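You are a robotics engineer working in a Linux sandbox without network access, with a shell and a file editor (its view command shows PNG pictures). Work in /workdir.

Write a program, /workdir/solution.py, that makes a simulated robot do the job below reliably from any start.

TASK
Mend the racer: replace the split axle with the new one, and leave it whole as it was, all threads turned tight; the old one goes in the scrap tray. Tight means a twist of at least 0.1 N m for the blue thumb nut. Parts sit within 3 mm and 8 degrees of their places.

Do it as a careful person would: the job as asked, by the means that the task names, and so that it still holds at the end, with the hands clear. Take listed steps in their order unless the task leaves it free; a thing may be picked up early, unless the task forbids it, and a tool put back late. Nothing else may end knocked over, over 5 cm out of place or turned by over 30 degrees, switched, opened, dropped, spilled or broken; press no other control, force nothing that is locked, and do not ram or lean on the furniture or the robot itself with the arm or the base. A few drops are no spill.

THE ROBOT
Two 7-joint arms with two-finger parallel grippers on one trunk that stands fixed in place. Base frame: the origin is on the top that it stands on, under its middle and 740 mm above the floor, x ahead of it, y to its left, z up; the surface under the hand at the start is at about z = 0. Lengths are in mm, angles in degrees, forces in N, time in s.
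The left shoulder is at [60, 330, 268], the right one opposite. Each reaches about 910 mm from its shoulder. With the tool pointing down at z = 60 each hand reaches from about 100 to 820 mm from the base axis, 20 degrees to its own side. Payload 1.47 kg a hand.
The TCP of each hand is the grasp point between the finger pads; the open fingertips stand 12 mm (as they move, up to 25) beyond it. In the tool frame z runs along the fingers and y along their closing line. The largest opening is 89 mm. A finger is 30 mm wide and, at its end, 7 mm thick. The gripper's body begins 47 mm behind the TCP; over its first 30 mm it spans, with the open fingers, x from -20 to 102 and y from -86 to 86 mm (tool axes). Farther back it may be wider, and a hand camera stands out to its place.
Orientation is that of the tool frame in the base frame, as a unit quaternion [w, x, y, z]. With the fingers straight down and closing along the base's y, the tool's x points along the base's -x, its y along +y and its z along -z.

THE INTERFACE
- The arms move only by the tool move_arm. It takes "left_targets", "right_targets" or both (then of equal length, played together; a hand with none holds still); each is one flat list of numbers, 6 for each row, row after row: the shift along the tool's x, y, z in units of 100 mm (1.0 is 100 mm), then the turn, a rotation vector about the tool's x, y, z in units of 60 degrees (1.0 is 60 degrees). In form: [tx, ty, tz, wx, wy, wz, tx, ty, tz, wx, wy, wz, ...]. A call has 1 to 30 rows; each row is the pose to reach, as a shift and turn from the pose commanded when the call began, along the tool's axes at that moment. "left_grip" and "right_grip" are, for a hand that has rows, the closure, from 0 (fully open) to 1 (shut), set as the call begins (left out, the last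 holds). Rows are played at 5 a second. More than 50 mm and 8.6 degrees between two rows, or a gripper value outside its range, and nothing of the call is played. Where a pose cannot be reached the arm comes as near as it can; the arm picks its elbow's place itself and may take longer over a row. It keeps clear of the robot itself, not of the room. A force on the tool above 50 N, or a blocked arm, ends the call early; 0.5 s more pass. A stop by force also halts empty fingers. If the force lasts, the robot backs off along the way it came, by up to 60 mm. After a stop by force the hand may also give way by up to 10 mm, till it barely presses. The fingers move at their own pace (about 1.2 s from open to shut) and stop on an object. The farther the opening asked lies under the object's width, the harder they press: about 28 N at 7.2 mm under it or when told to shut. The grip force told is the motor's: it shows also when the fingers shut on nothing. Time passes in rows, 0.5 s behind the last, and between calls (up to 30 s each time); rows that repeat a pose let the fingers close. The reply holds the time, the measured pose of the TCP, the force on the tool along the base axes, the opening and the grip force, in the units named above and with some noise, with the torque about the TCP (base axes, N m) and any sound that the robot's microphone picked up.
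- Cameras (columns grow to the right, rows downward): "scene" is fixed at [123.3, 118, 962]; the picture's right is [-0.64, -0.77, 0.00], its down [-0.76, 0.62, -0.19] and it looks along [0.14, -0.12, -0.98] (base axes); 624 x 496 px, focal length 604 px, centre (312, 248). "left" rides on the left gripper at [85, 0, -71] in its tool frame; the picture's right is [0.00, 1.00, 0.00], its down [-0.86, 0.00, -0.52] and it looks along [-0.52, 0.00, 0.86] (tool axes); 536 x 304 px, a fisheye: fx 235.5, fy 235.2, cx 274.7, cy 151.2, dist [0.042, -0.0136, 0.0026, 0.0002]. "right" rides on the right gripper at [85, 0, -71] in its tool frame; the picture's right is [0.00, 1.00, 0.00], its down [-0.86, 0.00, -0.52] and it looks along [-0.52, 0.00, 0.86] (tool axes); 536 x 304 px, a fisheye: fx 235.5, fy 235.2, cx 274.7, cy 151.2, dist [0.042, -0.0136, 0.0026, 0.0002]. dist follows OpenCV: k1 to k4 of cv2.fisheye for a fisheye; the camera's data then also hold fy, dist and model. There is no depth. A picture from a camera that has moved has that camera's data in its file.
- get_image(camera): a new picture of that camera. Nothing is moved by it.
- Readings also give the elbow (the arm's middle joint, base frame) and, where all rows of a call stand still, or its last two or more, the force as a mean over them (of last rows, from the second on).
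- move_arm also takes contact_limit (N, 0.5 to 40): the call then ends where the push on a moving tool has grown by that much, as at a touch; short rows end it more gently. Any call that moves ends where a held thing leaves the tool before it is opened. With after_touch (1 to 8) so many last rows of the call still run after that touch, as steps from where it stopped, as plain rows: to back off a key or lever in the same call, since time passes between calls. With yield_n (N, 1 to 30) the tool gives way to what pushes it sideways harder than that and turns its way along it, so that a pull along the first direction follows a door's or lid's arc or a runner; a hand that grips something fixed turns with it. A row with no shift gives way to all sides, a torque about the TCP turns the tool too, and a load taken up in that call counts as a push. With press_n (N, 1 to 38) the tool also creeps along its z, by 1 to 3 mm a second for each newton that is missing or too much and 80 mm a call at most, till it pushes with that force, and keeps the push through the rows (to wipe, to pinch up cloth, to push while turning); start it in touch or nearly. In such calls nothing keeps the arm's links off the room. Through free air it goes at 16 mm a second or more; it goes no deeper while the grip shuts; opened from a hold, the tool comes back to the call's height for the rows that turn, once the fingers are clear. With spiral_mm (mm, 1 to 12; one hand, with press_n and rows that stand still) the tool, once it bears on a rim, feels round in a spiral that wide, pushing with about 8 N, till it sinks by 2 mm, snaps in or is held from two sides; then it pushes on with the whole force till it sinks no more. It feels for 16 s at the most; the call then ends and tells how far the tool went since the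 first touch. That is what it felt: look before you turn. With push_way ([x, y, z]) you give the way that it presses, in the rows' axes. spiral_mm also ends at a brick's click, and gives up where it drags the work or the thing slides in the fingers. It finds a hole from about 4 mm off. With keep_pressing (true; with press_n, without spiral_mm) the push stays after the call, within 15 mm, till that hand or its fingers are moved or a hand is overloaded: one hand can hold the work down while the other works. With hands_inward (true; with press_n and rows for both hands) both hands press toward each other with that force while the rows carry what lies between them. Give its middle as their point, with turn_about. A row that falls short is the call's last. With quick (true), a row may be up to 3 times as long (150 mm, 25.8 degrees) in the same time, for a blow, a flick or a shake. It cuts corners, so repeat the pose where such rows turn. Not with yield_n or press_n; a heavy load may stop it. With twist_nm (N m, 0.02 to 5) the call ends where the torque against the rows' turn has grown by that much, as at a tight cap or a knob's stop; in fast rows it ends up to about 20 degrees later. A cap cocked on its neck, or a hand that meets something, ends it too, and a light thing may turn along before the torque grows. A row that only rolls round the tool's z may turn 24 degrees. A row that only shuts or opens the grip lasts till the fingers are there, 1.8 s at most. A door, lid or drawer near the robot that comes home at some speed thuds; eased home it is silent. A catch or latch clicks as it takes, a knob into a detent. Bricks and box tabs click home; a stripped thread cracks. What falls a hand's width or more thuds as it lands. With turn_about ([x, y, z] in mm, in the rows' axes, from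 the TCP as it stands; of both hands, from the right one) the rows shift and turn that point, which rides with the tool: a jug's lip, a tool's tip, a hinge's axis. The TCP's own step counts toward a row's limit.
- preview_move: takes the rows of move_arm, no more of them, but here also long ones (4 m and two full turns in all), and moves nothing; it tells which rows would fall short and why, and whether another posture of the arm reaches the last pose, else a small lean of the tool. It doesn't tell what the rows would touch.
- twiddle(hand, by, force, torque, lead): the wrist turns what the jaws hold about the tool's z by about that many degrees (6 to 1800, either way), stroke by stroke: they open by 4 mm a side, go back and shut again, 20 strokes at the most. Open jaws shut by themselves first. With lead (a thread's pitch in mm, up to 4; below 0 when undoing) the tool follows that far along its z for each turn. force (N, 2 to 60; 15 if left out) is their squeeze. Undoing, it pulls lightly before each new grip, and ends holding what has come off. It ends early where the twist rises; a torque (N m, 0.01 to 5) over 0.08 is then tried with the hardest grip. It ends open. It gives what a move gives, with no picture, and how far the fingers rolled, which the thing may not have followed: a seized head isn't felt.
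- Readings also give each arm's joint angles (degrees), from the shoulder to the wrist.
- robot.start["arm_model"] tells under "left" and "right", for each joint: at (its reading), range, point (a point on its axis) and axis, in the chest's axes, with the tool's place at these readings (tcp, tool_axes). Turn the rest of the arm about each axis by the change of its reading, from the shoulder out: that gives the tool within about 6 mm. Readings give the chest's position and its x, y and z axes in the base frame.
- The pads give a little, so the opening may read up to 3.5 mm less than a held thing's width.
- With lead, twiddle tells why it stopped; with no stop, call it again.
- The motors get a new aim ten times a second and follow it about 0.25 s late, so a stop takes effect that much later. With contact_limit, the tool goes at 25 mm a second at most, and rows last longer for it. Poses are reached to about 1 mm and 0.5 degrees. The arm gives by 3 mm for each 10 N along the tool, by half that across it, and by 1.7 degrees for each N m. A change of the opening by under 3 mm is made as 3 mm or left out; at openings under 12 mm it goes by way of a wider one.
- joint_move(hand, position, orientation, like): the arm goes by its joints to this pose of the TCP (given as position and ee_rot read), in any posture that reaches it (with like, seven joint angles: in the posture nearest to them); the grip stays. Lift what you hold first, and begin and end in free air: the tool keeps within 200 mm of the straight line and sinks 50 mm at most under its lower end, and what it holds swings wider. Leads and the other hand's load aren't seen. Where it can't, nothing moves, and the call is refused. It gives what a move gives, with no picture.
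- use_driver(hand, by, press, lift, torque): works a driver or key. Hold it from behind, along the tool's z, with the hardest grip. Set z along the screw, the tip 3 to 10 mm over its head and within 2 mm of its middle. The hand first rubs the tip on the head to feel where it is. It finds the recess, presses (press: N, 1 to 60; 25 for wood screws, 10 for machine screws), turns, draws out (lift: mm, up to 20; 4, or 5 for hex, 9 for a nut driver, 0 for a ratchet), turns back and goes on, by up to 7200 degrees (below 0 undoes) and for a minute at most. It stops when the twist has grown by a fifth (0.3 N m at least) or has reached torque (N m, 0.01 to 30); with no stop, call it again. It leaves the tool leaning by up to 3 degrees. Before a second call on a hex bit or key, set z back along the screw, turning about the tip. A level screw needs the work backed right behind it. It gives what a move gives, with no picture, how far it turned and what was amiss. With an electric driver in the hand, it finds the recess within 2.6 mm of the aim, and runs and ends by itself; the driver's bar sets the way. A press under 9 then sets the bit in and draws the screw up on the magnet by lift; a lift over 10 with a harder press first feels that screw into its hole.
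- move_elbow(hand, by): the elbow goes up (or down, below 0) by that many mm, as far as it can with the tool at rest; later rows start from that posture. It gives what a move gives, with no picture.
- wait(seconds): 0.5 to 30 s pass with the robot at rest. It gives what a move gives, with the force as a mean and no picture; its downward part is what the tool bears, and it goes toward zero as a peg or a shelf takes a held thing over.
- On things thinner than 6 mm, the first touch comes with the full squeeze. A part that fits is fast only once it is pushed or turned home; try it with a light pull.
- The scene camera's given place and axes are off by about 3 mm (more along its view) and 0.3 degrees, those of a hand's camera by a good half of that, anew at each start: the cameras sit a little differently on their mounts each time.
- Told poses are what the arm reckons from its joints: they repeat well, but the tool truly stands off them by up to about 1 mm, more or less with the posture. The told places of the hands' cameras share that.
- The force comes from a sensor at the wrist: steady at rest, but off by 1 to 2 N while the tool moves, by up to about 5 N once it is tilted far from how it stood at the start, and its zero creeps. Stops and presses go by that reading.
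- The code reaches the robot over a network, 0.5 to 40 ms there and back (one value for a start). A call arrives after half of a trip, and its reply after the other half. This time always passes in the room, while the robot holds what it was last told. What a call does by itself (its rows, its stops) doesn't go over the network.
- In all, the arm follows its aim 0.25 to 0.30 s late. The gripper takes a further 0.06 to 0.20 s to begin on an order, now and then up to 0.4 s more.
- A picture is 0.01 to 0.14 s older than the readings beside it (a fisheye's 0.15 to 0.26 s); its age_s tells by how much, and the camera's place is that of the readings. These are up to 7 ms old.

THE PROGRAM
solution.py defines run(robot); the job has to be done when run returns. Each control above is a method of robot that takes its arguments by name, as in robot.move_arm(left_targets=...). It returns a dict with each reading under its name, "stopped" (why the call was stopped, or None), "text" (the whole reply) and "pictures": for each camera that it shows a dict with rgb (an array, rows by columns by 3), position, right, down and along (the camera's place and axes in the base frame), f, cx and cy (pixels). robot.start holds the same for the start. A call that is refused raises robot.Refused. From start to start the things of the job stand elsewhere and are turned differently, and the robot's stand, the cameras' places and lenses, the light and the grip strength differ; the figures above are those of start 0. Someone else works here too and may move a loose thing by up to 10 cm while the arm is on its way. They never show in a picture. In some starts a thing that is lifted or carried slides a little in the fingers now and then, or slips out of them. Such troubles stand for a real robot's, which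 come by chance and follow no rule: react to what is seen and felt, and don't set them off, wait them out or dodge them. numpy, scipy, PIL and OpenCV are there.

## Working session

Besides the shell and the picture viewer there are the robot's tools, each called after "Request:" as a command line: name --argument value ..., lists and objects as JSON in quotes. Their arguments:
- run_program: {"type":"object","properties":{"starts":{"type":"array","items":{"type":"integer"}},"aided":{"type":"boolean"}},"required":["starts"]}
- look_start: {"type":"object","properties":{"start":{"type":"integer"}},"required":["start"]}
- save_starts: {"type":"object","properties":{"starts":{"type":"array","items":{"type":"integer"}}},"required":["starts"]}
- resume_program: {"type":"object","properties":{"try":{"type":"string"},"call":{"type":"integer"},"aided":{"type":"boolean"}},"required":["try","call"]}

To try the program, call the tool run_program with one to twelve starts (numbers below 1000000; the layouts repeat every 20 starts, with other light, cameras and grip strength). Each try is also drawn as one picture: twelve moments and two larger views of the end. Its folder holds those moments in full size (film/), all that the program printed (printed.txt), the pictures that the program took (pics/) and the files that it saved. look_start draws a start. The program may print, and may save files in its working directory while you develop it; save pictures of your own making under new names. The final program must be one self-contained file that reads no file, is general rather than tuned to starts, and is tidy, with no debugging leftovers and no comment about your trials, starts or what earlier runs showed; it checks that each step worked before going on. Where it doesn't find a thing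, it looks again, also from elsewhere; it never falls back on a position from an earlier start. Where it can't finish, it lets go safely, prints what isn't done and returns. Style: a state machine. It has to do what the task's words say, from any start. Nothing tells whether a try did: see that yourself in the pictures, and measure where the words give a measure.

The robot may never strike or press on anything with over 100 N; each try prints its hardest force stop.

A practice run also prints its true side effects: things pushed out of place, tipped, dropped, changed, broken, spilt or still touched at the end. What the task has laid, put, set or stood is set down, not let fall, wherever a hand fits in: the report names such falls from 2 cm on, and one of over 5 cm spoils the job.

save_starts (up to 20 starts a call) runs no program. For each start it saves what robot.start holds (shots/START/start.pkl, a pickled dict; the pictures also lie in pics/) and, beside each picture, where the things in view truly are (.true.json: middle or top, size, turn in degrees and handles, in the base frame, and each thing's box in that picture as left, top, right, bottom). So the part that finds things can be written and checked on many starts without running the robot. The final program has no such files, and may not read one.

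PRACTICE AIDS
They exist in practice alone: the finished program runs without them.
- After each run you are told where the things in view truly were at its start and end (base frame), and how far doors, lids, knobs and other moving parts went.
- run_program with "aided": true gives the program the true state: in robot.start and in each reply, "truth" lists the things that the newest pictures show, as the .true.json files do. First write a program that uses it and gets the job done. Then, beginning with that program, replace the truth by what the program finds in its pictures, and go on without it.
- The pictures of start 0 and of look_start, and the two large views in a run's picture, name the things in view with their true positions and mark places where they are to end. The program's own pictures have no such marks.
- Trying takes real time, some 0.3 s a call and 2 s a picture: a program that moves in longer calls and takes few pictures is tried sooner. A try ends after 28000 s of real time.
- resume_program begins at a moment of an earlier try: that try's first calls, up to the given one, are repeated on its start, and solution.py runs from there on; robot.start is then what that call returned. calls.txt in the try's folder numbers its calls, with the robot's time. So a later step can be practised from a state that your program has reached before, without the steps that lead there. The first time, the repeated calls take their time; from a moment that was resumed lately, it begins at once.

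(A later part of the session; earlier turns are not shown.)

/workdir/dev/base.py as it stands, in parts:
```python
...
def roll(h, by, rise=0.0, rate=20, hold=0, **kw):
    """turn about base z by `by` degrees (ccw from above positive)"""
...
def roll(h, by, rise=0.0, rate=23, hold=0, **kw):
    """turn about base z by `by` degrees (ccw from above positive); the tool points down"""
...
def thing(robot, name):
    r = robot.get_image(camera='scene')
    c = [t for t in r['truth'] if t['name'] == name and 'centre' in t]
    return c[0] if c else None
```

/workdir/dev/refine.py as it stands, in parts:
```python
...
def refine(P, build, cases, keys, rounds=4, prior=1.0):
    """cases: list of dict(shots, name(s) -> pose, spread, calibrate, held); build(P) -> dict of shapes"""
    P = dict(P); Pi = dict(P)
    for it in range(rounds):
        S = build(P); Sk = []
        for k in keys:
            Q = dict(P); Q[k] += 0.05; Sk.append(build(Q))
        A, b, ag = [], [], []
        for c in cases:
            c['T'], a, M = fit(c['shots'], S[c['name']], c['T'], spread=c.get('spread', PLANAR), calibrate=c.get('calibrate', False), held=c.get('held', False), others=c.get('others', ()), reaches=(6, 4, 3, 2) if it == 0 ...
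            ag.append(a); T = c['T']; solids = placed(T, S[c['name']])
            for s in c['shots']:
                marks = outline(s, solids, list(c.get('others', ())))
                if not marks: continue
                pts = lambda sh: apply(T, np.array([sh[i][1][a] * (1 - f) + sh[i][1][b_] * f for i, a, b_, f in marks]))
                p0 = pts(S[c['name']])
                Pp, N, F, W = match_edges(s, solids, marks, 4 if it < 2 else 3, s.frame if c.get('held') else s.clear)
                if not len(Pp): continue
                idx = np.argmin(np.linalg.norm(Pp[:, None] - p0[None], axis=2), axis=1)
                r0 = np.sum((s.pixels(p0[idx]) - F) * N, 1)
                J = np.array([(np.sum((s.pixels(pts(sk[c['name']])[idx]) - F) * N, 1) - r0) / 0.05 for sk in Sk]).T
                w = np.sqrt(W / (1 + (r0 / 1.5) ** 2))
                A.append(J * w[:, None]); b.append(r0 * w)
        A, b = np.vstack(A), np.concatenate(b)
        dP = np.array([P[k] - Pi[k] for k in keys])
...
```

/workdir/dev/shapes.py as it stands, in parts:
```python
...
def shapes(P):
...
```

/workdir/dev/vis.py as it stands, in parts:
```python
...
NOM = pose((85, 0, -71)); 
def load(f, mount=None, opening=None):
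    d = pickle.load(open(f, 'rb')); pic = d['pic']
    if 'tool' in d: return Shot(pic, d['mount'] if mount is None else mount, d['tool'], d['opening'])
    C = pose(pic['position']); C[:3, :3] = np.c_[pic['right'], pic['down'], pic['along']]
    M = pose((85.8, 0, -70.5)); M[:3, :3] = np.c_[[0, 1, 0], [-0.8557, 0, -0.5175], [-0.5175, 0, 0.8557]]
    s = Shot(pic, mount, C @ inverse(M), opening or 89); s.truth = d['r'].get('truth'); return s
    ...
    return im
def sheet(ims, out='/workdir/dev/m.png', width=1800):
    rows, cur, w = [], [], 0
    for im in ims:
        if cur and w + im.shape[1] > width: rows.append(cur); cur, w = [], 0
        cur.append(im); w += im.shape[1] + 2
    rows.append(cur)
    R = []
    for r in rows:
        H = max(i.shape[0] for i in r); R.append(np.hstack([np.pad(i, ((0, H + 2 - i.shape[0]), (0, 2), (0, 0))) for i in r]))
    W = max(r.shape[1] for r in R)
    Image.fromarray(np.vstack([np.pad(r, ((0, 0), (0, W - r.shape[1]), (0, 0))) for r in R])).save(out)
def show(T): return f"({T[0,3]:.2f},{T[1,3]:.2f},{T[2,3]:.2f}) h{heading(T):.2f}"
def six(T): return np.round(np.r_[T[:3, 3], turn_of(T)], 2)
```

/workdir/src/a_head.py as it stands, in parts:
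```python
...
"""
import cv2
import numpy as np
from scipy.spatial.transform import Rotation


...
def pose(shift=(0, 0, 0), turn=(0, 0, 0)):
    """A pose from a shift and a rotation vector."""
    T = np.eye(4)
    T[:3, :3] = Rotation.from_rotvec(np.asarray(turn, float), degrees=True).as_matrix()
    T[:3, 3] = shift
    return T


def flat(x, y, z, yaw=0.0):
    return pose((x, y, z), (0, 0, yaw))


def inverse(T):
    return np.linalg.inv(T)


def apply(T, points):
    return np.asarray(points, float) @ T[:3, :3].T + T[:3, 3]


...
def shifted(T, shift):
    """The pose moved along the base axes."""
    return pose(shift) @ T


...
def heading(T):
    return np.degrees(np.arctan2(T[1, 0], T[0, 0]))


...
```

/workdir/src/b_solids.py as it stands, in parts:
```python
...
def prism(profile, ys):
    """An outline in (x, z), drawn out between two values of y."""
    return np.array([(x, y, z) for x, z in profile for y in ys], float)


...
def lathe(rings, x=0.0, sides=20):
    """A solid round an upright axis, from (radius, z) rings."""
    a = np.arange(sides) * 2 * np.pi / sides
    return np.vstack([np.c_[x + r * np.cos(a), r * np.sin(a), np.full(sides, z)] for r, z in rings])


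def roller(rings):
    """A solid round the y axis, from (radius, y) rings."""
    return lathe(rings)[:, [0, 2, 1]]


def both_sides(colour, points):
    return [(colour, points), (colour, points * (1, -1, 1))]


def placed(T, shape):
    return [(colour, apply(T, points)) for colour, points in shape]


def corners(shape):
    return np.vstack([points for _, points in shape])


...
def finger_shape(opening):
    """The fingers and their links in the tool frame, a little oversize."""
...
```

```bash
cd /workdir; python - <<'E'
s=open('src/a_head.py').read()
s=s.replace("import cv2\nimport numpy as np\nfrom scipy.spatial.transform import Rotation","import cv2\nimport numpy as np\nfrom scipy.spatial import ConvexHull\nfrom scipy.spatial.transform import Rotation")
open('src/a_head.py','w').write(s)
E
cat > src/d_vision.py <<'E'
# --------------------------------------------------------------------------------------------- vision

BOARD_RGB = np.array([146.0, 123.0, 95.0], np.float32)
PLANAR = (6, 6, 0, 0, 0, 6)             # spreads of shift and turn for a thing that lies flat
MOUNT = (3, 3, 3, 0.3, 0.3, 0.3)        # the same for the camera on its mount


def ramp(values, low, high):
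    return np.clip((values - low) / (high - low), 0, 1)


def sample(image, pixels):
    xy = np.asarray(pixels, np.float32)
    return cv2.remap(image, xy[..., 0], xy[..., 1], cv2.INTER_LINEAR)


def balanced(rgb):
    """The picture with its colour cast and exposure evened out on the brown board."""
    rgb = rgb.astype(np.float32)
    r, g, b = np.moveaxis(rgb, 2, 0)
    board = (r > 60) & (r - b > 0.17 * r) & (r - b < 0.55 * r) & (g - b > 0.3 * (r - b)) & (r > g)
    if board.sum() < 2000:
        return rgb
    return rgb * BOARD_RGB / np.median(rgb[board], axis=0)


def colour_maps(rgb):
    """For each colour of the kit, how well each pixel matches it (0 to 1)."""
    r, g, b = np.moveaxis(cv2.GaussianBlur(rgb, (0, 0), 0.6), 2, 0)
    maps = {'green': ramp((g - np.maximum(r, b)) / (g + 15), 0.05, 0.2),
            'blue': ramp((b - np.maximum(r, g)) / (b + 15), 0.18, 0.33),
            'red': ramp((r - np.maximum(g, b)) / (r + 15), 0.3, 0.48),
            'yellow': ramp((np.minimum(r, g) - b) / (r + 15), 0.28, 0.42)}
    warm = ramp((r - b) / (r + 15), 0.05, 0.2)
    grey = (1 - warm) * (1 - maps['green']) * (1 - maps['blue'])
    light = ramp((r + g + b) / 3, 65, 115)
    maps.update(white=grey * light, dark=grey * (1 - light), board=warm * (1 - maps['red']) * (1 - maps['yellow']))
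    return maps


def told_camera(picture):
    T = pose(picture['position'])
    T[:3, :3] = Rotation.from_matrix(np.c_[picture['right'], picture['down'], picture['along']]).as_matrix()
    return T


class Shot:
    """One picture: its colours, its camera, and the robot's own fingers, which hide a part of it."""

    def __init__(self, picture, camera, fingers=()):
        self.camera, self.fingers = camera, list(fingers)
        self.focal = np.array([picture['f'], picture.get('fy', picture['f'])])
        self.centre = np.array([picture['cx'], picture['cy']]) - 0.5
        self.dist = picture['dist'] if picture.get('model') == 'fisheye' else None
        self.rgb = balanced(picture['rgb'])
        self.maps = colour_maps(self.rgb)
        self.frame = np.zeros(self.rgb.shape[:2], np.float32)
        self.frame[2:-2, 2:-2] = 1
        if self.dist is not None:
            rows, columns = np.indices(self.frame.shape)
            self.frame[np.hypot(columns - self.centre[0], rows - self.centre[1]) > 1.1 * self.focal[0]] = 0
            self.frame[-20:] = 0

    def pixels(self, points, camera=None):
        q = apply(inverse(self.camera if camera is None else camera), points)
        if self.dist is None:
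            return self.centre + self.focal * q[..., :2] / q[..., 2:]
        radius = np.linalg.norm(q[..., :2], axis=-1, keepdims=True) + 1e-9
        angle = np.arctan2(radius, q[..., 2:])
        bent = angle * (1 + sum(k * angle ** (2 * i + 2) for i, k in enumerate(self.dist)))
        return self.centre + self.focal * bent * q[..., :2] / radius

    def cast(self, points, z):
        """Where the lines of sight through the points meet the level plane at z."""
        eye = self.camera[:3, 3]
        return eye[:2] + (points[:, :2] - eye[:2]) * (eye[2] - z) / np.maximum(eye[2] - points[:, 2:], 5.0)

    def first_hits(self, points, solids):
        """For each point, the number of the solid that its line of sight meets first (one more for none)."""
        eye = self.camera[:3, 3]
        depths = [np.full(len(points), 1e6) for _ in range(len(solids) + 1)]
        for i, (_, solid) in enumerate(solids):
            planes = ConvexHull(solid).equations
            slopes = (points - eye) @ planes[:, :3].T + 1e-12
            crossings = -(planes[:, :3] @ eye + planes[:, 3]) / slopes
            enter = np.where(slopes < 0, crossings, 0).max(axis=1)
            leave = np.where(slopes > 0, crossings, np.inf).min(axis=1)
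            depths[i] = np.where(enter < leave, enter, np.inf)
        return np.argmin(depths, axis=0)

    def visible(self, solids=()):
        """The pixels that neither the fingers nor these solids cover."""
        seen = self.frame.copy()
        for _, solid in self.fingers + list(solids):
            cv2.fillConvexPoly(seen, cv2.convexHull(self.pixels(solid).round().astype(np.int32)), 0)
        return seen


def outline(shot, solids, others):
    """Where the solids should show a change of colour: rows of solid, corner, next corner and fraction."""
    z = corners(solids)[:, 2].mean()
    marks, spots, normals = [], [], []
    for i, (colour, solid) in enumerate(solids):
        if colour in ('hidden', 'yellow'):
            continue
        shadow = shot.cast(solid, z)
        ring = cv2.convexHull(shadow.astype(np.float32), returnPoints=False)[:, 0]
        for a, b in zip(ring, np.roll(ring, -1)):
            along = shadow[b] - shadow[a]
            length = np.linalg.norm(along)
            count = int(length / 2 + 0.6)
            for fraction in (np.arange(count) + 0.5) / max(count, 1):
                marks.append((i, a, b, fraction))
                spots.append((*(shadow[a] + fraction * along), z))
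                normals.append((along[1] / length, -along[0] / length, 0))
    scene = solids + list(others) + shot.fingers
    colours = np.array([colour for colour, _ in scene] + [''])
    spots, normals = np.array(spots), np.array(normals)
    inner, outer = shot.first_hits(np.vstack([spots - normals, spots + 1.2 * normals]), scene).reshape(2, -1)
    return [mark for mark, i, o in zip(marks, inner, outer) if i == mark[0] and colours[o] not in (colours[i], 'hidden')]


def match_edges(shot, solids, marks, reach):
    """Seek each outline point across its edge: points, normals, pixels found, and how sure each one is."""
    starts, ends = (np.array([solids[m[0]][1][m[k]] for m in marks]) for k in (1, 2))
    points = starts + np.array([m[3] for m in marks])[:, None] * (ends - starts)
    expected = shot.pixels(points)
    along = shot.pixels(points + 0.01 * (ends - starts)) - expected
    normals = np.c_[along[:, 1], -along[:, 0]] / np.linalg.norm(along, axis=1, keepdims=True)
    middles = shot.pixels(np.array([solid.mean(0) for _, solid in solids]))[[m[0] for m in marks]]
    normals *= np.sign(np.sum(normals * (expected - middles), axis=1, keepdims=True))

    offsets = np.arange(-reach - 2.5, reach + 2.6, 0.5)
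    lines = expected[:, None] + offsets[:, None] * normals[:, None]
    colours = np.array([solids[m[0]][0] for m in marks])
    match = np.zeros(lines.shape[:2], np.float32)
    for colour in set(colours):
        match[colours == colour] = sample(shot.maps[colour], lines[colours == colour])
    kernel = np.r_[np.ones(5), 0, -np.ones(5)][None] / 5
    drop = cv2.filter2D(match, -1, kernel)[:, 5:-5]
    best = np.argmax(drop - 0.15 * (offsets[5:-5] / reach) ** 2, axis=1)
    index = np.arange(len(marks))
    sure = ramp(drop[index, best], 0.15, 0.5)

    window = best[:, None] + np.arange(11)
    rgb = sample(shot.rgb, lines)[index[:, None], window]
    contrast = rgb[:, :1] - rgb[:, -1:]
    inside = np.sum((rgb - rgb[:, -1:]) * contrast, axis=2) / (np.sum(contrast ** 2, axis=2) + 1e-6)
    offset = offsets[best + 5] + 0.5 * np.sum(np.clip(inside, 0, 1) - 0.5, axis=1)
    in_view = sample(shot.frame, lines)[index[:, None], window].min(axis=1) > 0.9
    found = expected + offset[:, None] * normals
    return points[in_view], normals[in_view], found[in_view], sure[in_view]


def fit(shots, shape, guess, spread=PLANAR, others=(), calibrate=False, reaches=(12, 8, 5, 3, 2)):
    """Move a shape from its guessed pose till its outline lies on the pictures' edges.

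    spread tells how far it may shift and turn along its own axes (0: not at all). With calibrate the
    camera's mount is fitted too. Gives the pose, the share of the outline that agrees, and the mount's change.
    """
    spreads = np.r_[spread, MOUNT if calibrate else np.zeros(6)]
    free = np.flatnonzero(spreads)
    x = np.zeros(12)
    cameras = [shot.camera for shot in shots]
    agreement = 0.0

    def misses(x, edges):
        T, mount = guess @ pose(x[:3], x[3:6]), pose(x[6:9], x[9:])
        return np.concatenate([np.sum((shot.pixels(apply(T, own), camera @ mount) - found) * normals, axis=1)
                               for shot, camera, own, normals, found, _ in edges])

    for reach in reaches:
        T = guess @ pose(x[:3], x[3:6])
        solids, edges = placed(T, shape), []
        for shot, camera in zip(shots, cameras):
            marks = outline(shot, solids, others)
            if marks:
                points, *rest = match_edges(shot, solids, marks, reach)
                edges.append((shot, camera, apply(inverse(T), points), *rest))
        sure = np.concatenate([edge[-1] for edge in edges] + [[]])
        if sure.sum() < 8:
            return guess, 0.0, np.eye(4)
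        for _ in range(4):
            miss = misses(x, edges)
            slopes = np.array([(misses(x + 0.05 * np.eye(12)[k], edges) - miss) / 0.05 for k in free]).T
            weights = sure / (1 + (miss / (0.35 * reach)) ** 2)
            normal = slopes.T @ (slopes * weights[:, None]) + np.diag(spreads[free] ** -2.0)
            x[free] -= np.linalg.solve(normal, slopes.T @ (weights * miss) + x[free] / spreads[free] ** 2)
        agreement = float(np.mean(sure * (np.abs(misses(x, edges)) < 2)))
        for shot, camera in zip(shots, cameras):
            shot.camera = camera @ pose(x[6:9], x[9:])
    return guess @ pose(x[:3], x[3:6]), agreement, pose(x[6:9], x[9:])


E
cd dev; python - <<'E'
s=open('vis.py').read()
a=s.index('def load'); b=s.index('def sheet')
s=s[:a]+'''def load(f, mount=None, opening=None, base=(0, 0, 0)):
    d = pickle.load(open(f, 'rb')); pic = d['pic']
    if 'camera' in d:
        s = Shot(pic, d['camera'], d['fingers']); s.d = d; s.tool = d.get('tool'); s.truth = d.get('truth'); return s
    C = shifted(told_camera(pic), -np.array(base))
    M = pose((85, 0, -71)); M[:3, :3] = np.c_[[0, 1, 0], [-0.8557, 0, -0.5175], [-0.5175, 0, 0.8557]]
    tool = C @ inverse(M)
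    if 'pos' in d: tool = pose(d['pos']); tool[:3, :3] = d['rot']; C = tool @ M
    s = Shot(pic, C if mount is None else C @ mount, placed(tool, finger_shape(opening or d.get('open', 89)))); s.tool = tool; s.truth = d['r'].get('truth'); return s
def draw(shot, solids, others=(), scale=3, crop=True, reach=2, gamma=1.0):
    im = cv2.resize((255 * np.clip(shot.rgb / 255, 0, 1) ** gamma).astype(np.uint8), None, fx=scale, fy=scale, interpolation=cv2.INTER_CUBIC)
    m = cv2.resize((shot.visible() < 0.5).astype(np.uint8), None, fx=scale, fy=scale, interpolation=cv2.INTER_NEAREST)
    cv2.drawContours(im, cv2.findContours(m, cv2.RETR_LIST, cv2.CHAIN_APPROX_NONE)[0], -1, (255, 128, 0), 1)
    marks = outline(shot, solids, list(others)) if solids else []
    if not marks: return im
    P, N, F, S = match_edges(shot, solids, marks, reach)
    E = shot.pixels(P)
    for e, f, s in zip(E, F, S):
        ok = s > 0.5 and np.linalg.norm(e - f) < 1.5
        cv2.circle(im, tuple(((e + 0.5) * scale - 0.5).round().astype(int)), 1, (255, 255, 0) if ok else (255, 0, 255), -1)
    if crop and len(E):
        lo = np.maximum((E.min(0) - 12) * scale, 0).astype(int); hi = ((E.max(0) + 12) * scale).astype(int)
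        im = im[lo[1]:hi[1], lo[0]:hi[0]]
    return im
'''+s[b:]
open('vis.py','w').write(s)
s=open('refine.py').read()
s=s.replace(", held=c.get('held', False)","").replace(", s.frame if c.get('held') else s.clear","")
open('refine.py','w').write(s)
E
cat > t4.py <<'E'
from shapes import *
import time
P=pickle.load(open('P.pkl','rb')); S=shapes(P)
sh=[load(f'../runs/002_start0/{k}.pkl') for k in 'abcdefgh']
print([np.round(s.tool[:3,3]).tolist()+[round(heading(s.tool))] for s in sh])
t=time.time(); T,a,M=fit(sh,S['racer'],flat(280,-30,0,90),calibrate=True); print(show(T),a,six(M),time.time()-t)
pickle.dump((T,M),open('cal0.pkl','wb'))
sh=[load(f'../runs/005_start0/c{k}.pkl',M) for k in range(5)]
print([np.round(s.tool[:3,3]).tolist()+[round(heading(s.tool))] for s in sh])
sheet([draw(s,placed(T,S['wheels']),scale=2,gamma=0.6,crop=False)[:, 150:-150] for s in sh[:4]],width=1600)
E
python t4.py
```

```text
[[278.0, -42.0, 130.0, 180], [289.0, -81.0, 99.0, 180], [288.0, 18.0, 99.0, 180], [278.0, -92.0, 109.0, -90], [278.0, 8.0, 109.0, -90], [279.0, 18.0, 109.0, 90], [279.0, -61.0, 110.0, 90], [318.0, -272.0, 109.0, -180]]
(278.86,-31.04,0.00) h89.27 0.6580258014910346 [ 4.01  1.96 -1.39  0.53 -0.41  0.41] 1.1653468608856201
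[[278.0, -141.0, 99.0, 90], [279.0, -92.0, 90.0, 90], [279.0, -94.0, 69.0, 180], [288.0, -37.0, 100.0, 180], [359.0, -94.0, 100.0, 180]]
```

View /workdir/dev/m.png

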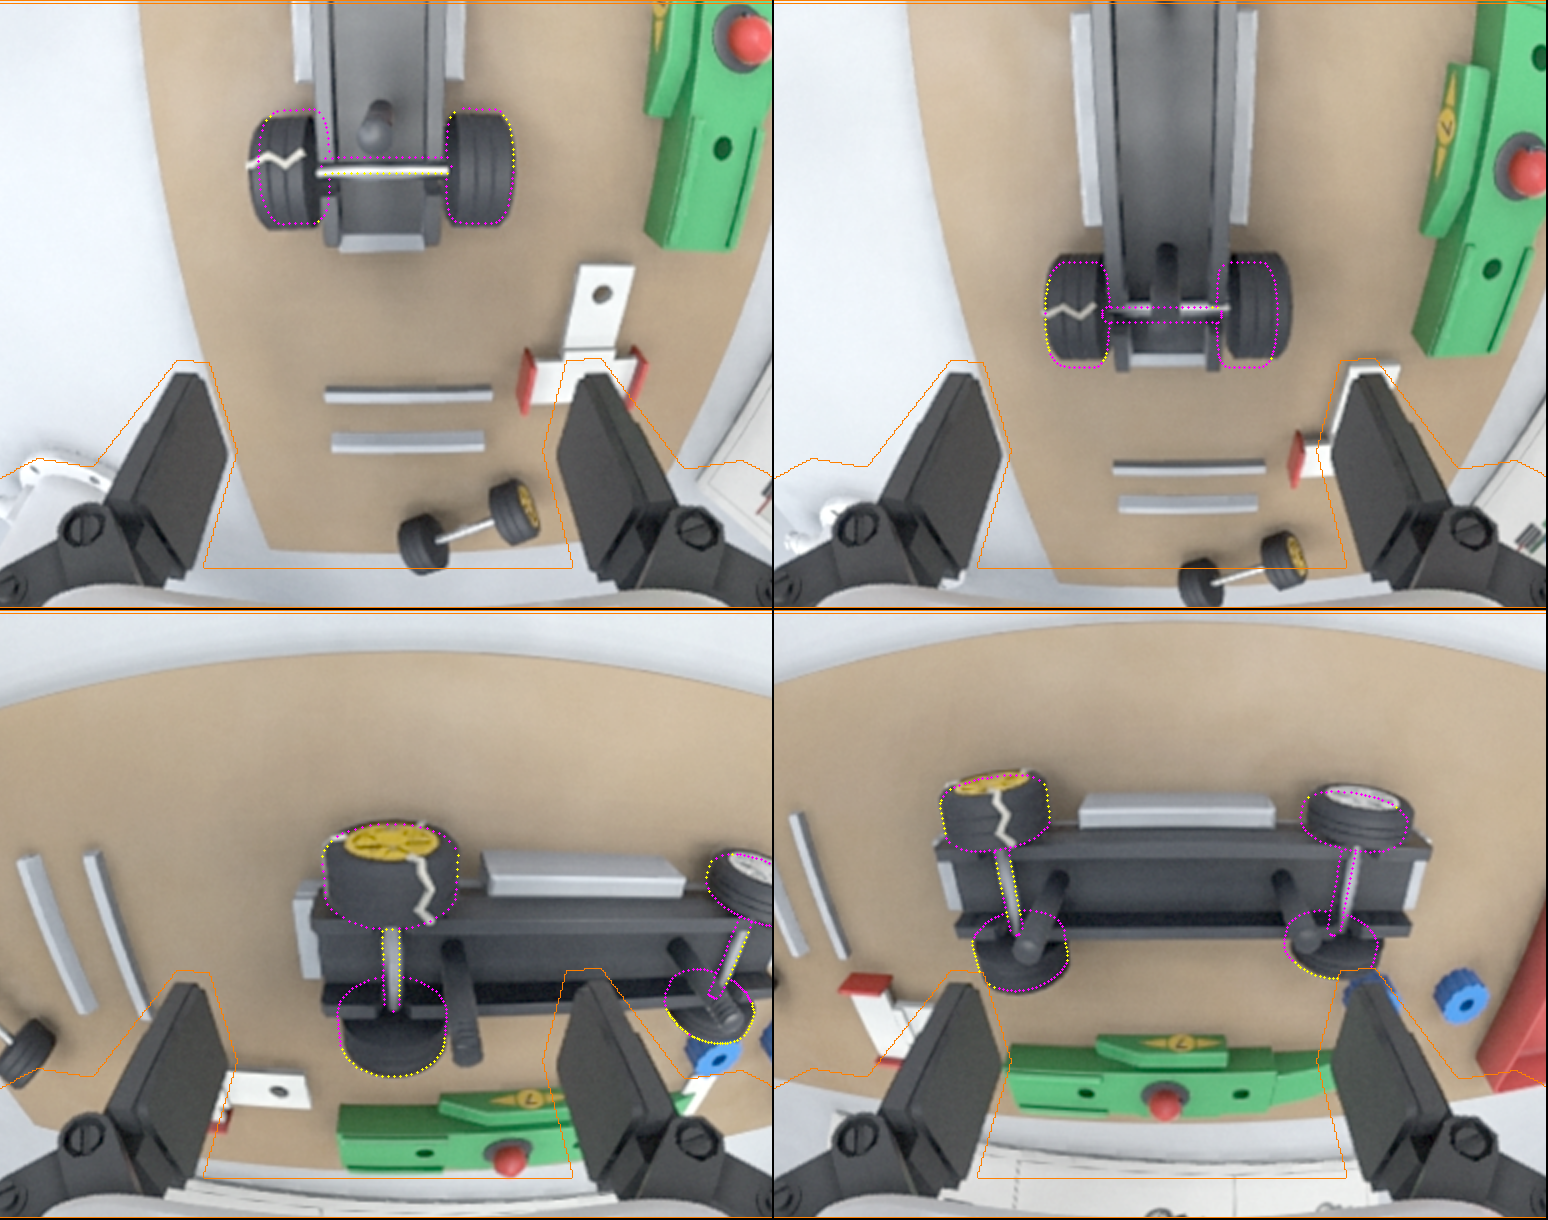

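```bash
cd /workdir; cat > src/c_parts.py <<'E'
# ---------------------------------------------------------------------------------------------- the kit
# Body, wing and chassis are drawn as they stand in the racer, whose origin is on the table under its middle.

BOARD = 8.0     # top of the repair board
PITCH = 1.25    # of the studs' thread


def axle_shape(inner, outer):
    tyre = roller([(16, inner), (18, inner + 2), (18, outer - 2), (16, outer)])
    return [('white', roller([(2.5, -inner), (2.5, inner)])), *both_sides('dark', tyre),
            *both_sides('yellow', roller([(12, outer - 1), (12, outer + 0.2)]))]


NUT = [('blue', lathe([(12.6, -7), (12.6, 7)]))]
AXLE = axle_shape(20, 37)
BODY = [('white', box((96, 112.3), (-26.8, 26.8), (38, 41))),
        ('green', prism([(50, 38), (103.4, 39), (103.4, 41.6), (50, 56)], (-13, 13))),
        ('green', box((-85, 50.4), (-17.2, 17.2), (38, 56))),
        *both_sides('green', prism([(-37.7, 38), (25.8, 38), (25.8, 50.8), (-10, 50.8), (-37.7, 44.4)], (17, 27))),
        *both_sides('green', box((-85, -34.4), (13, 17.2), (56, 59.5))),
        ('dark', lathe([(12.5, 56), (12.5, 57)], -4)),
        ('red', lathe([(7.2, 57.3), (8.3, 61.5), (7.2, 65.6), (4.8, 68.3), (1.4, 69.7)], -4))]
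WING = [('white', box((-78, -31.6), (-11.7, 11.7), (56, 61))),
        ('white', box((-97.6, -76.2), (-25.7, 25.7), (62.8, 67.3))),
        *both_sides('red', box((-101.6, -74.6), (25.7, 28), (54, 70)))]
CHASSIS = [('dark', box((-78, 78), (-18, 18), (18, 22))),
           *both_sides('dark', box((-85, 85), (13, 18), (18, 38))),
           ('dark', lathe([(4, 22), (4, 64), (2, 66)], 34)),
           ('dark', lathe([(4, 22), (4, 69), (2, 71)], -44)),
           *placed(pose((58, 0, 28.5)), axle_shape(20, 31)),
           *both_sides('hidden', box((-35, 35), (18, 28), (8, 25)))]
TRAY = [('red', box((-60, 60), (-65, 65), (8, 12))),
        *both_sides('red', box((-60, 60), (62, 65), (8, 38))),
        ('red', box((57, 60), (-65, 65), (8, 38))), ('red', box((-60, -57), (-65, 65), (8, 38)))]


class Thing:
    """Something on the table: its shape about its own origin, and where it was last seen."""

    def __init__(self, name, shape, period=360):
        self.name, self.shape = name, shape
        self.period = period    # the turn about the upright after which it looks the same (0: any)
        self.pose = None
        self.rest = 0.0         # height of its origin when it lies on the board

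    @property
    def radius(self):
        return np.linalg.norm(corners(self.shape)[:, :2], axis=1).max()

    def solids(self):
        return [] if self.pose is None else placed(self.pose, self.shape)


class Part(Thing):
    """A part of the racer. The fingers close on it along its y, with the TCP above its origin."""

    def __init__(self, name, shape, home, width, depth, entry, period=360):
        super().__init__(name, shape, period)
        self.home = pose(home)                          # its place in the racer
        self.width = width                              # between the pads
        self.grip = pose((0, 0, depth), (180, 0, 0))    # the tool's pose on it
        self.entry = entry                              # how far above its home it first meets the racer
        self.rest = BOARD - corners(shape)[:, 2].min()
        self.mounted = True


def drawn_in_place(name, shape, home, **data):
    return Part(name, placed(inverse(pose(home)), shape), home, **data)


E
cat > src/e_search.py <<'E'
class Plan:
    """A shot redrawn as a square plan of the level plane at z."""

    def __init__(self, shot, centre, half, z, step):
        self.shot, self.z, self.step = shot, z, step
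        self.size = 2 * int(half / step) + 1
        self.low = np.asarray(centre, float)[:2] - step * (self.size // 2)

    def place(self, rows, columns):
        return np.stack([self.low[0] + columns * self.step, self.low[1] + rows * self.step, self.z + 0 * rows], axis=-1)

    def view(self, images):
        pixels = self.shot.pixels(self.place(*np.indices((self.size, self.size))))
        return np.dstack([sample(image, pixels) for image in images])

    def stencil(self, solids, colours):
        """Weights that reward each colour where the solids show it, and punish it right around them."""
        painted = np.zeros((self.size, self.size), np.uint8)
        for colour, solid in sorted(solids, key=lambda item: item[1][:, 2].max()):
            cells = (self.shot.cast(solid, self.z) - self.low) / self.step
            label = colours.index(colour) + 1 if colour in colours else 255
            cv2.fillConvexPoly(painted, cv2.convexHull((cells * 16).round().astype(np.int32)), label, shift=4)
        layers, total = [], 0.0
        for label in range(1, len(colours) + 1):
            inside = (painted == label).astype(np.float32)
            around = cv2.dilate(inside, np.ones((9, 9), np.uint8)) * (painted == 0)
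            weight = np.sqrt(inside.sum())
            layers.append(weight * (inside / max(inside.sum(), 1) - around / max(around.sum(), 1)))
            total += weight
        return np.dstack(layers).astype(np.float32) / np.float32(total)


def search(shot, thing, centre, half, others):
    """Poses at which the thing may lie flat within a square about the centre, the likeliest first."""
    colours = [c for c in ('green', 'blue', 'red', 'dark', 'white') if c in dict(thing.shape)][:4]
    step = np.clip(thing.radius / 25, 1.5, 4.0)
    level = thing.rest + corners(thing.shape)[:, 2].mean()
    near = Plan(shot, centre, thing.radius + 10 * step, level, step)
    wide = Plan(shot, centre, thing.radius + 10 * step + half, level, step)
    visible = shot.visible(others)
    image = wide.view([shot.maps[colour] * visible for colour in colours])
    yaws = np.arange(0, max(thing.period, 1), 7.5)
    stencils = [near.stencil(placed(flat(*centre[:2], thing.rest, yaw), thing.shape), colours) for yaw in yaws]
    scores = np.array([cv2.matchTemplate(image, stencil, cv2.TM_CCORR) for stencil in stencils])
    best, found = scores.max(axis=0), []
    for _ in range(4):
        row, column = np.unravel_index(np.argmax(best), best.shape)
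        if best[row, column] < 0.35:
            break
        x, y, _ = wide.place(row + near.size // 2, column + near.size // 2)
        guess = flat(x, y, thing.rest, yaws[np.argmax(scores[:, row, column])])
        T, agreement, _ = fit([shot], thing.shape, guess, others=others)
        found.append((best[row, column] + agreement, T))
        cv2.circle(best, (int(column), int(row)), int(thing.radius / step), 0, -1)
    return sorted(found, key=lambda item: -item[0])


E
cd dev; cat > t5.py <<'E'
from vis import *
import json, time
racer = Thing('racer', CHASSIS + BODY + WING + placed(pose((34,0,63)),NUT) + placed(pose((-44,0,68)),NUT) + placed(pose((-62,0,28.5)),AXLE))
tray = Thing('tray', TRAY, 180); axle = Part('axle', AXLE, (-62,0,28.5), 70, 10, 13, 180)
for st in range(20):
    d = pickle.load(open(f'../shots/{st}/start.pkl','rb')); pic = d['pictures']['scene']
    tr = json.load(open([f'../shots/{st}/pics/'+f for f in os.listdir(f'../shots/{st}/pics') if 'scene' in f and 'true' in f][0]))
    tr = tr if isinstance(tr, list) else tr.get('things', tr)
    s = Shot(pic, told_camera(pic)); out = f'{st:2d}'
    others = []
    for th, nm in ((racer,'racer chassis'),(tray,'scrap tray'),(axle,'new axle')):
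        t = time.time(); F = search(s, th, (350, 0), 450, others); t = time.time() - t
        g = [x for x in tr if x['name']==nm and 'centre' in x]
        g = g[0]['centre'][:2] if g else (np.nan, np.nan)
        out += f' | {th.name} ' + ' '.join(f'{q:.2f}@{np.linalg.norm(T[:2,3]-g):.0f}' for q, T in F[:3]) + (f' h{heading(F[0][1]):.0f}' if F else '') + f' {t:.1f}s'
        if F and th is not axle: th.pose = F[0][1]; others += th.solids()
    print(out)
E
python t5.py
```

```text
 0 | racer 1.53@7 h90 0.8s | tray 1.79@6 1.01@226 h91 0.3s | axle 1.71@10 h123 0.6s
 1 | racer 1.55@5 h90 0.9s | tray 1.66@6 1.02@245 h92 0.4s | axle 1.57@5 0.70@421 h41 0.8s
 2 | racer 1.52@5 h90 0.9s | tray 1.65@5 h91 0.2s | axle 1.43@5 h49 0.7s
 3 | racer 1.53@6 h90 0.8s | tray 1.47@7 0.72@234 0.57@270 h91 0.5s | axle 1.62@7 0.78@184 0.76@542 h142 0.9s
 4 | racer 1.47@6 h90 0.9s | tray 1.49@15 0.88@211 h-0 0.4s | axle 1.54@5 0.69@292 0.60@53 h170 0.9s
 5 | racer 1.50@6 h90 0.9s | tray 1.64@4 1.00@233 h91 0.4s | axle 1.51@7 0.79@472 h45 0.8s
 6 | racer 1.52@9 h90 0.8s | tray 1.58@9 0.99@229 h91 0.3s | axle 1.58@11 h86 0.7s
 7 | racer 1.52@3 h90 0.9s | tray 1.72@2 0.95@243 0.71@271 h91 0.5s | axle 1.48@4 0.79@54 h42 0.8s
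 8 | racer 1.50@1 h90 0.8s | tray 1.53@4 0.95@240 h92 0.3s | axle 1.57@0 0.70@245 h90 0.8s
 9 | racer 1.53@nan h90 0.9s | tray 1.72@10 0.77@241 0.70@274 h90 0.5s | axle 1.66@9 h126 0.7s
10 | racer 1.52@5 h90 0.9s | tray 1.66@5 0.94@238 h91 0.4s | axle 1.53@5 0.70@290 h59 0.8s
11 | racer 1.42@1 h89 1.0s | tray 1.65@3 0.81@231 0.71@267 h90 0.6s | axle 0.89@557 0.77@599 h111 0.8s
12 | racer 1.49@8 h90 0.9s | tray 1.62@7 0.88@244 h90 0.3s | axle 1.50@7 0.78@467 0.66@521 h90 0.8s
13 | racer 1.38@3 h90 0.9s | tray 1.48@6 0.88@245 0.73@340 h91 0.6s | axle 0.88@838 0.80@601 h129 0.8s
14 | racer 1.41@4 h90 0.9s | tray 1.62@5 0.79@240 0.76@262 h92 0.5s | axle 1.47@4 0.75@507 h90 0.8s
15 | racer 1.49@1 h90 0.8s | tray 1.58@3 0.74@239 h92 0.4s | axle 1.51@2 0.69@787 0.69@301 h92 0.8s
16 | racer 1.50@13 h90 0.8s | tray 1.70@13 0.83@278 0.75@240 h92 0.5s | axle 1.09@13 0.83@660 0.80@691 h34 0.8s
17 | racer 1.48@3 h90 0.9s | tray 1.59@5 0.75@236 0.61@271 h90 0.5s | axle 1.58@3 0.69@564 h45 0.7s
18 | racer 1.35@2 h90 0.9s | tray 1.67@2 0.77@236 0.67@282 h90 0.5s | axle 1.55@3 0.91@822 0.89@600 h20 0.9s
19 | racer 1.54@7 h90 0.8s | tray 1.76@7 0.92@237 h91 0.3s | axle 1.59@7 0.76@304 h90 0.8s
```

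```bash
cd /workdir; python - <<'E'
import pickle, numpy as np
for st in (0,5,11):
    d=pickle.load(open(f'shots/{st}/start.pkl','rb')); print(d['chest position'], d['chest axes'][0], [d[k] for k in d if 'allow' in k])
print(d['arm_model']['right'])
E
grep -h -i "stop" runs/00[68]_start0/printed.txt | cut -c1-330 | sed -n '1p;8p;20p'; sed -n 1,200p dev/x6.py | grep -n -i -B2 -A14 "twist" | head -50
```

```text
[0.0, 0.2, 268.1] [1.0, 0.0004, 0.0] []
[-0.1, 0.2, 268.1] [1.0, 0.0004, 0.0] []
[0.0, 0.1, 268.0] [1.0, 0.0004, 0.0] []
{'at': [77.26, -37.65, -45.88, 126.72, -26.29, 82.37, -138.18], 'range': [[-175.0, 175.0], [-116.0, 118.0], [-175.0, 175.0], [-3.0, 181.0], [-175.0, 175.0], [-95.0, 178.0], [-175.0, 175.0]], 'point': [[60.0, -330.0, 0.0], [60.0, -330.0, 0.0], [20.5, -504.6, 232.0], [63.7, -484.6, 254.4], [346.6, -277.9, 277.9], [346.6, -277.9, 277.9], [403.3, -227.3, 180.9]], 'axis': [[0.0, 0.0, 1.0], [-0.9754, 0.2205, 0.0], [-0.1347, -0.5958, 0.7918], [-0.5538, 0.7079, 0.4385], [0.7392, 0.6604, -0.1325], [-0.6663, 0.7457, -0.0006], [0.0006, -0.0003, -1.0]], 'slides': [False, False, False, False, False, False, False], 'tcp': [403.4, -227.3, 31.1], 'tool_axes': [[-1.0, 0.0007, -0.0006], [0.0007, 1.0, -0.0003], [0.0006, -0.0003, -1.0]]}
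set        t256.3 pos [344.1, 200.9, 38.9] yaw -89.9 F [0.4, -0.1, -0.6] M [0.03, 0.07, 0.01] open 75.3 28.0 J7 -47.2 ['stopped in row 7 (right hand): the force on the tool changed by as much as was asked; the commanded pose now l']
turned     t400.2 pos [279.9, 3.8, 83.9] yaw 2.6 F [-1.2, 0.1, -0.2] M [0.05, 0.14, -0.19] open 25.0 25.6 J7 -124.9 ['stopped in row 2 (right hand): the torque grew by the amount asked; the commanded pose is now the measured one']
```

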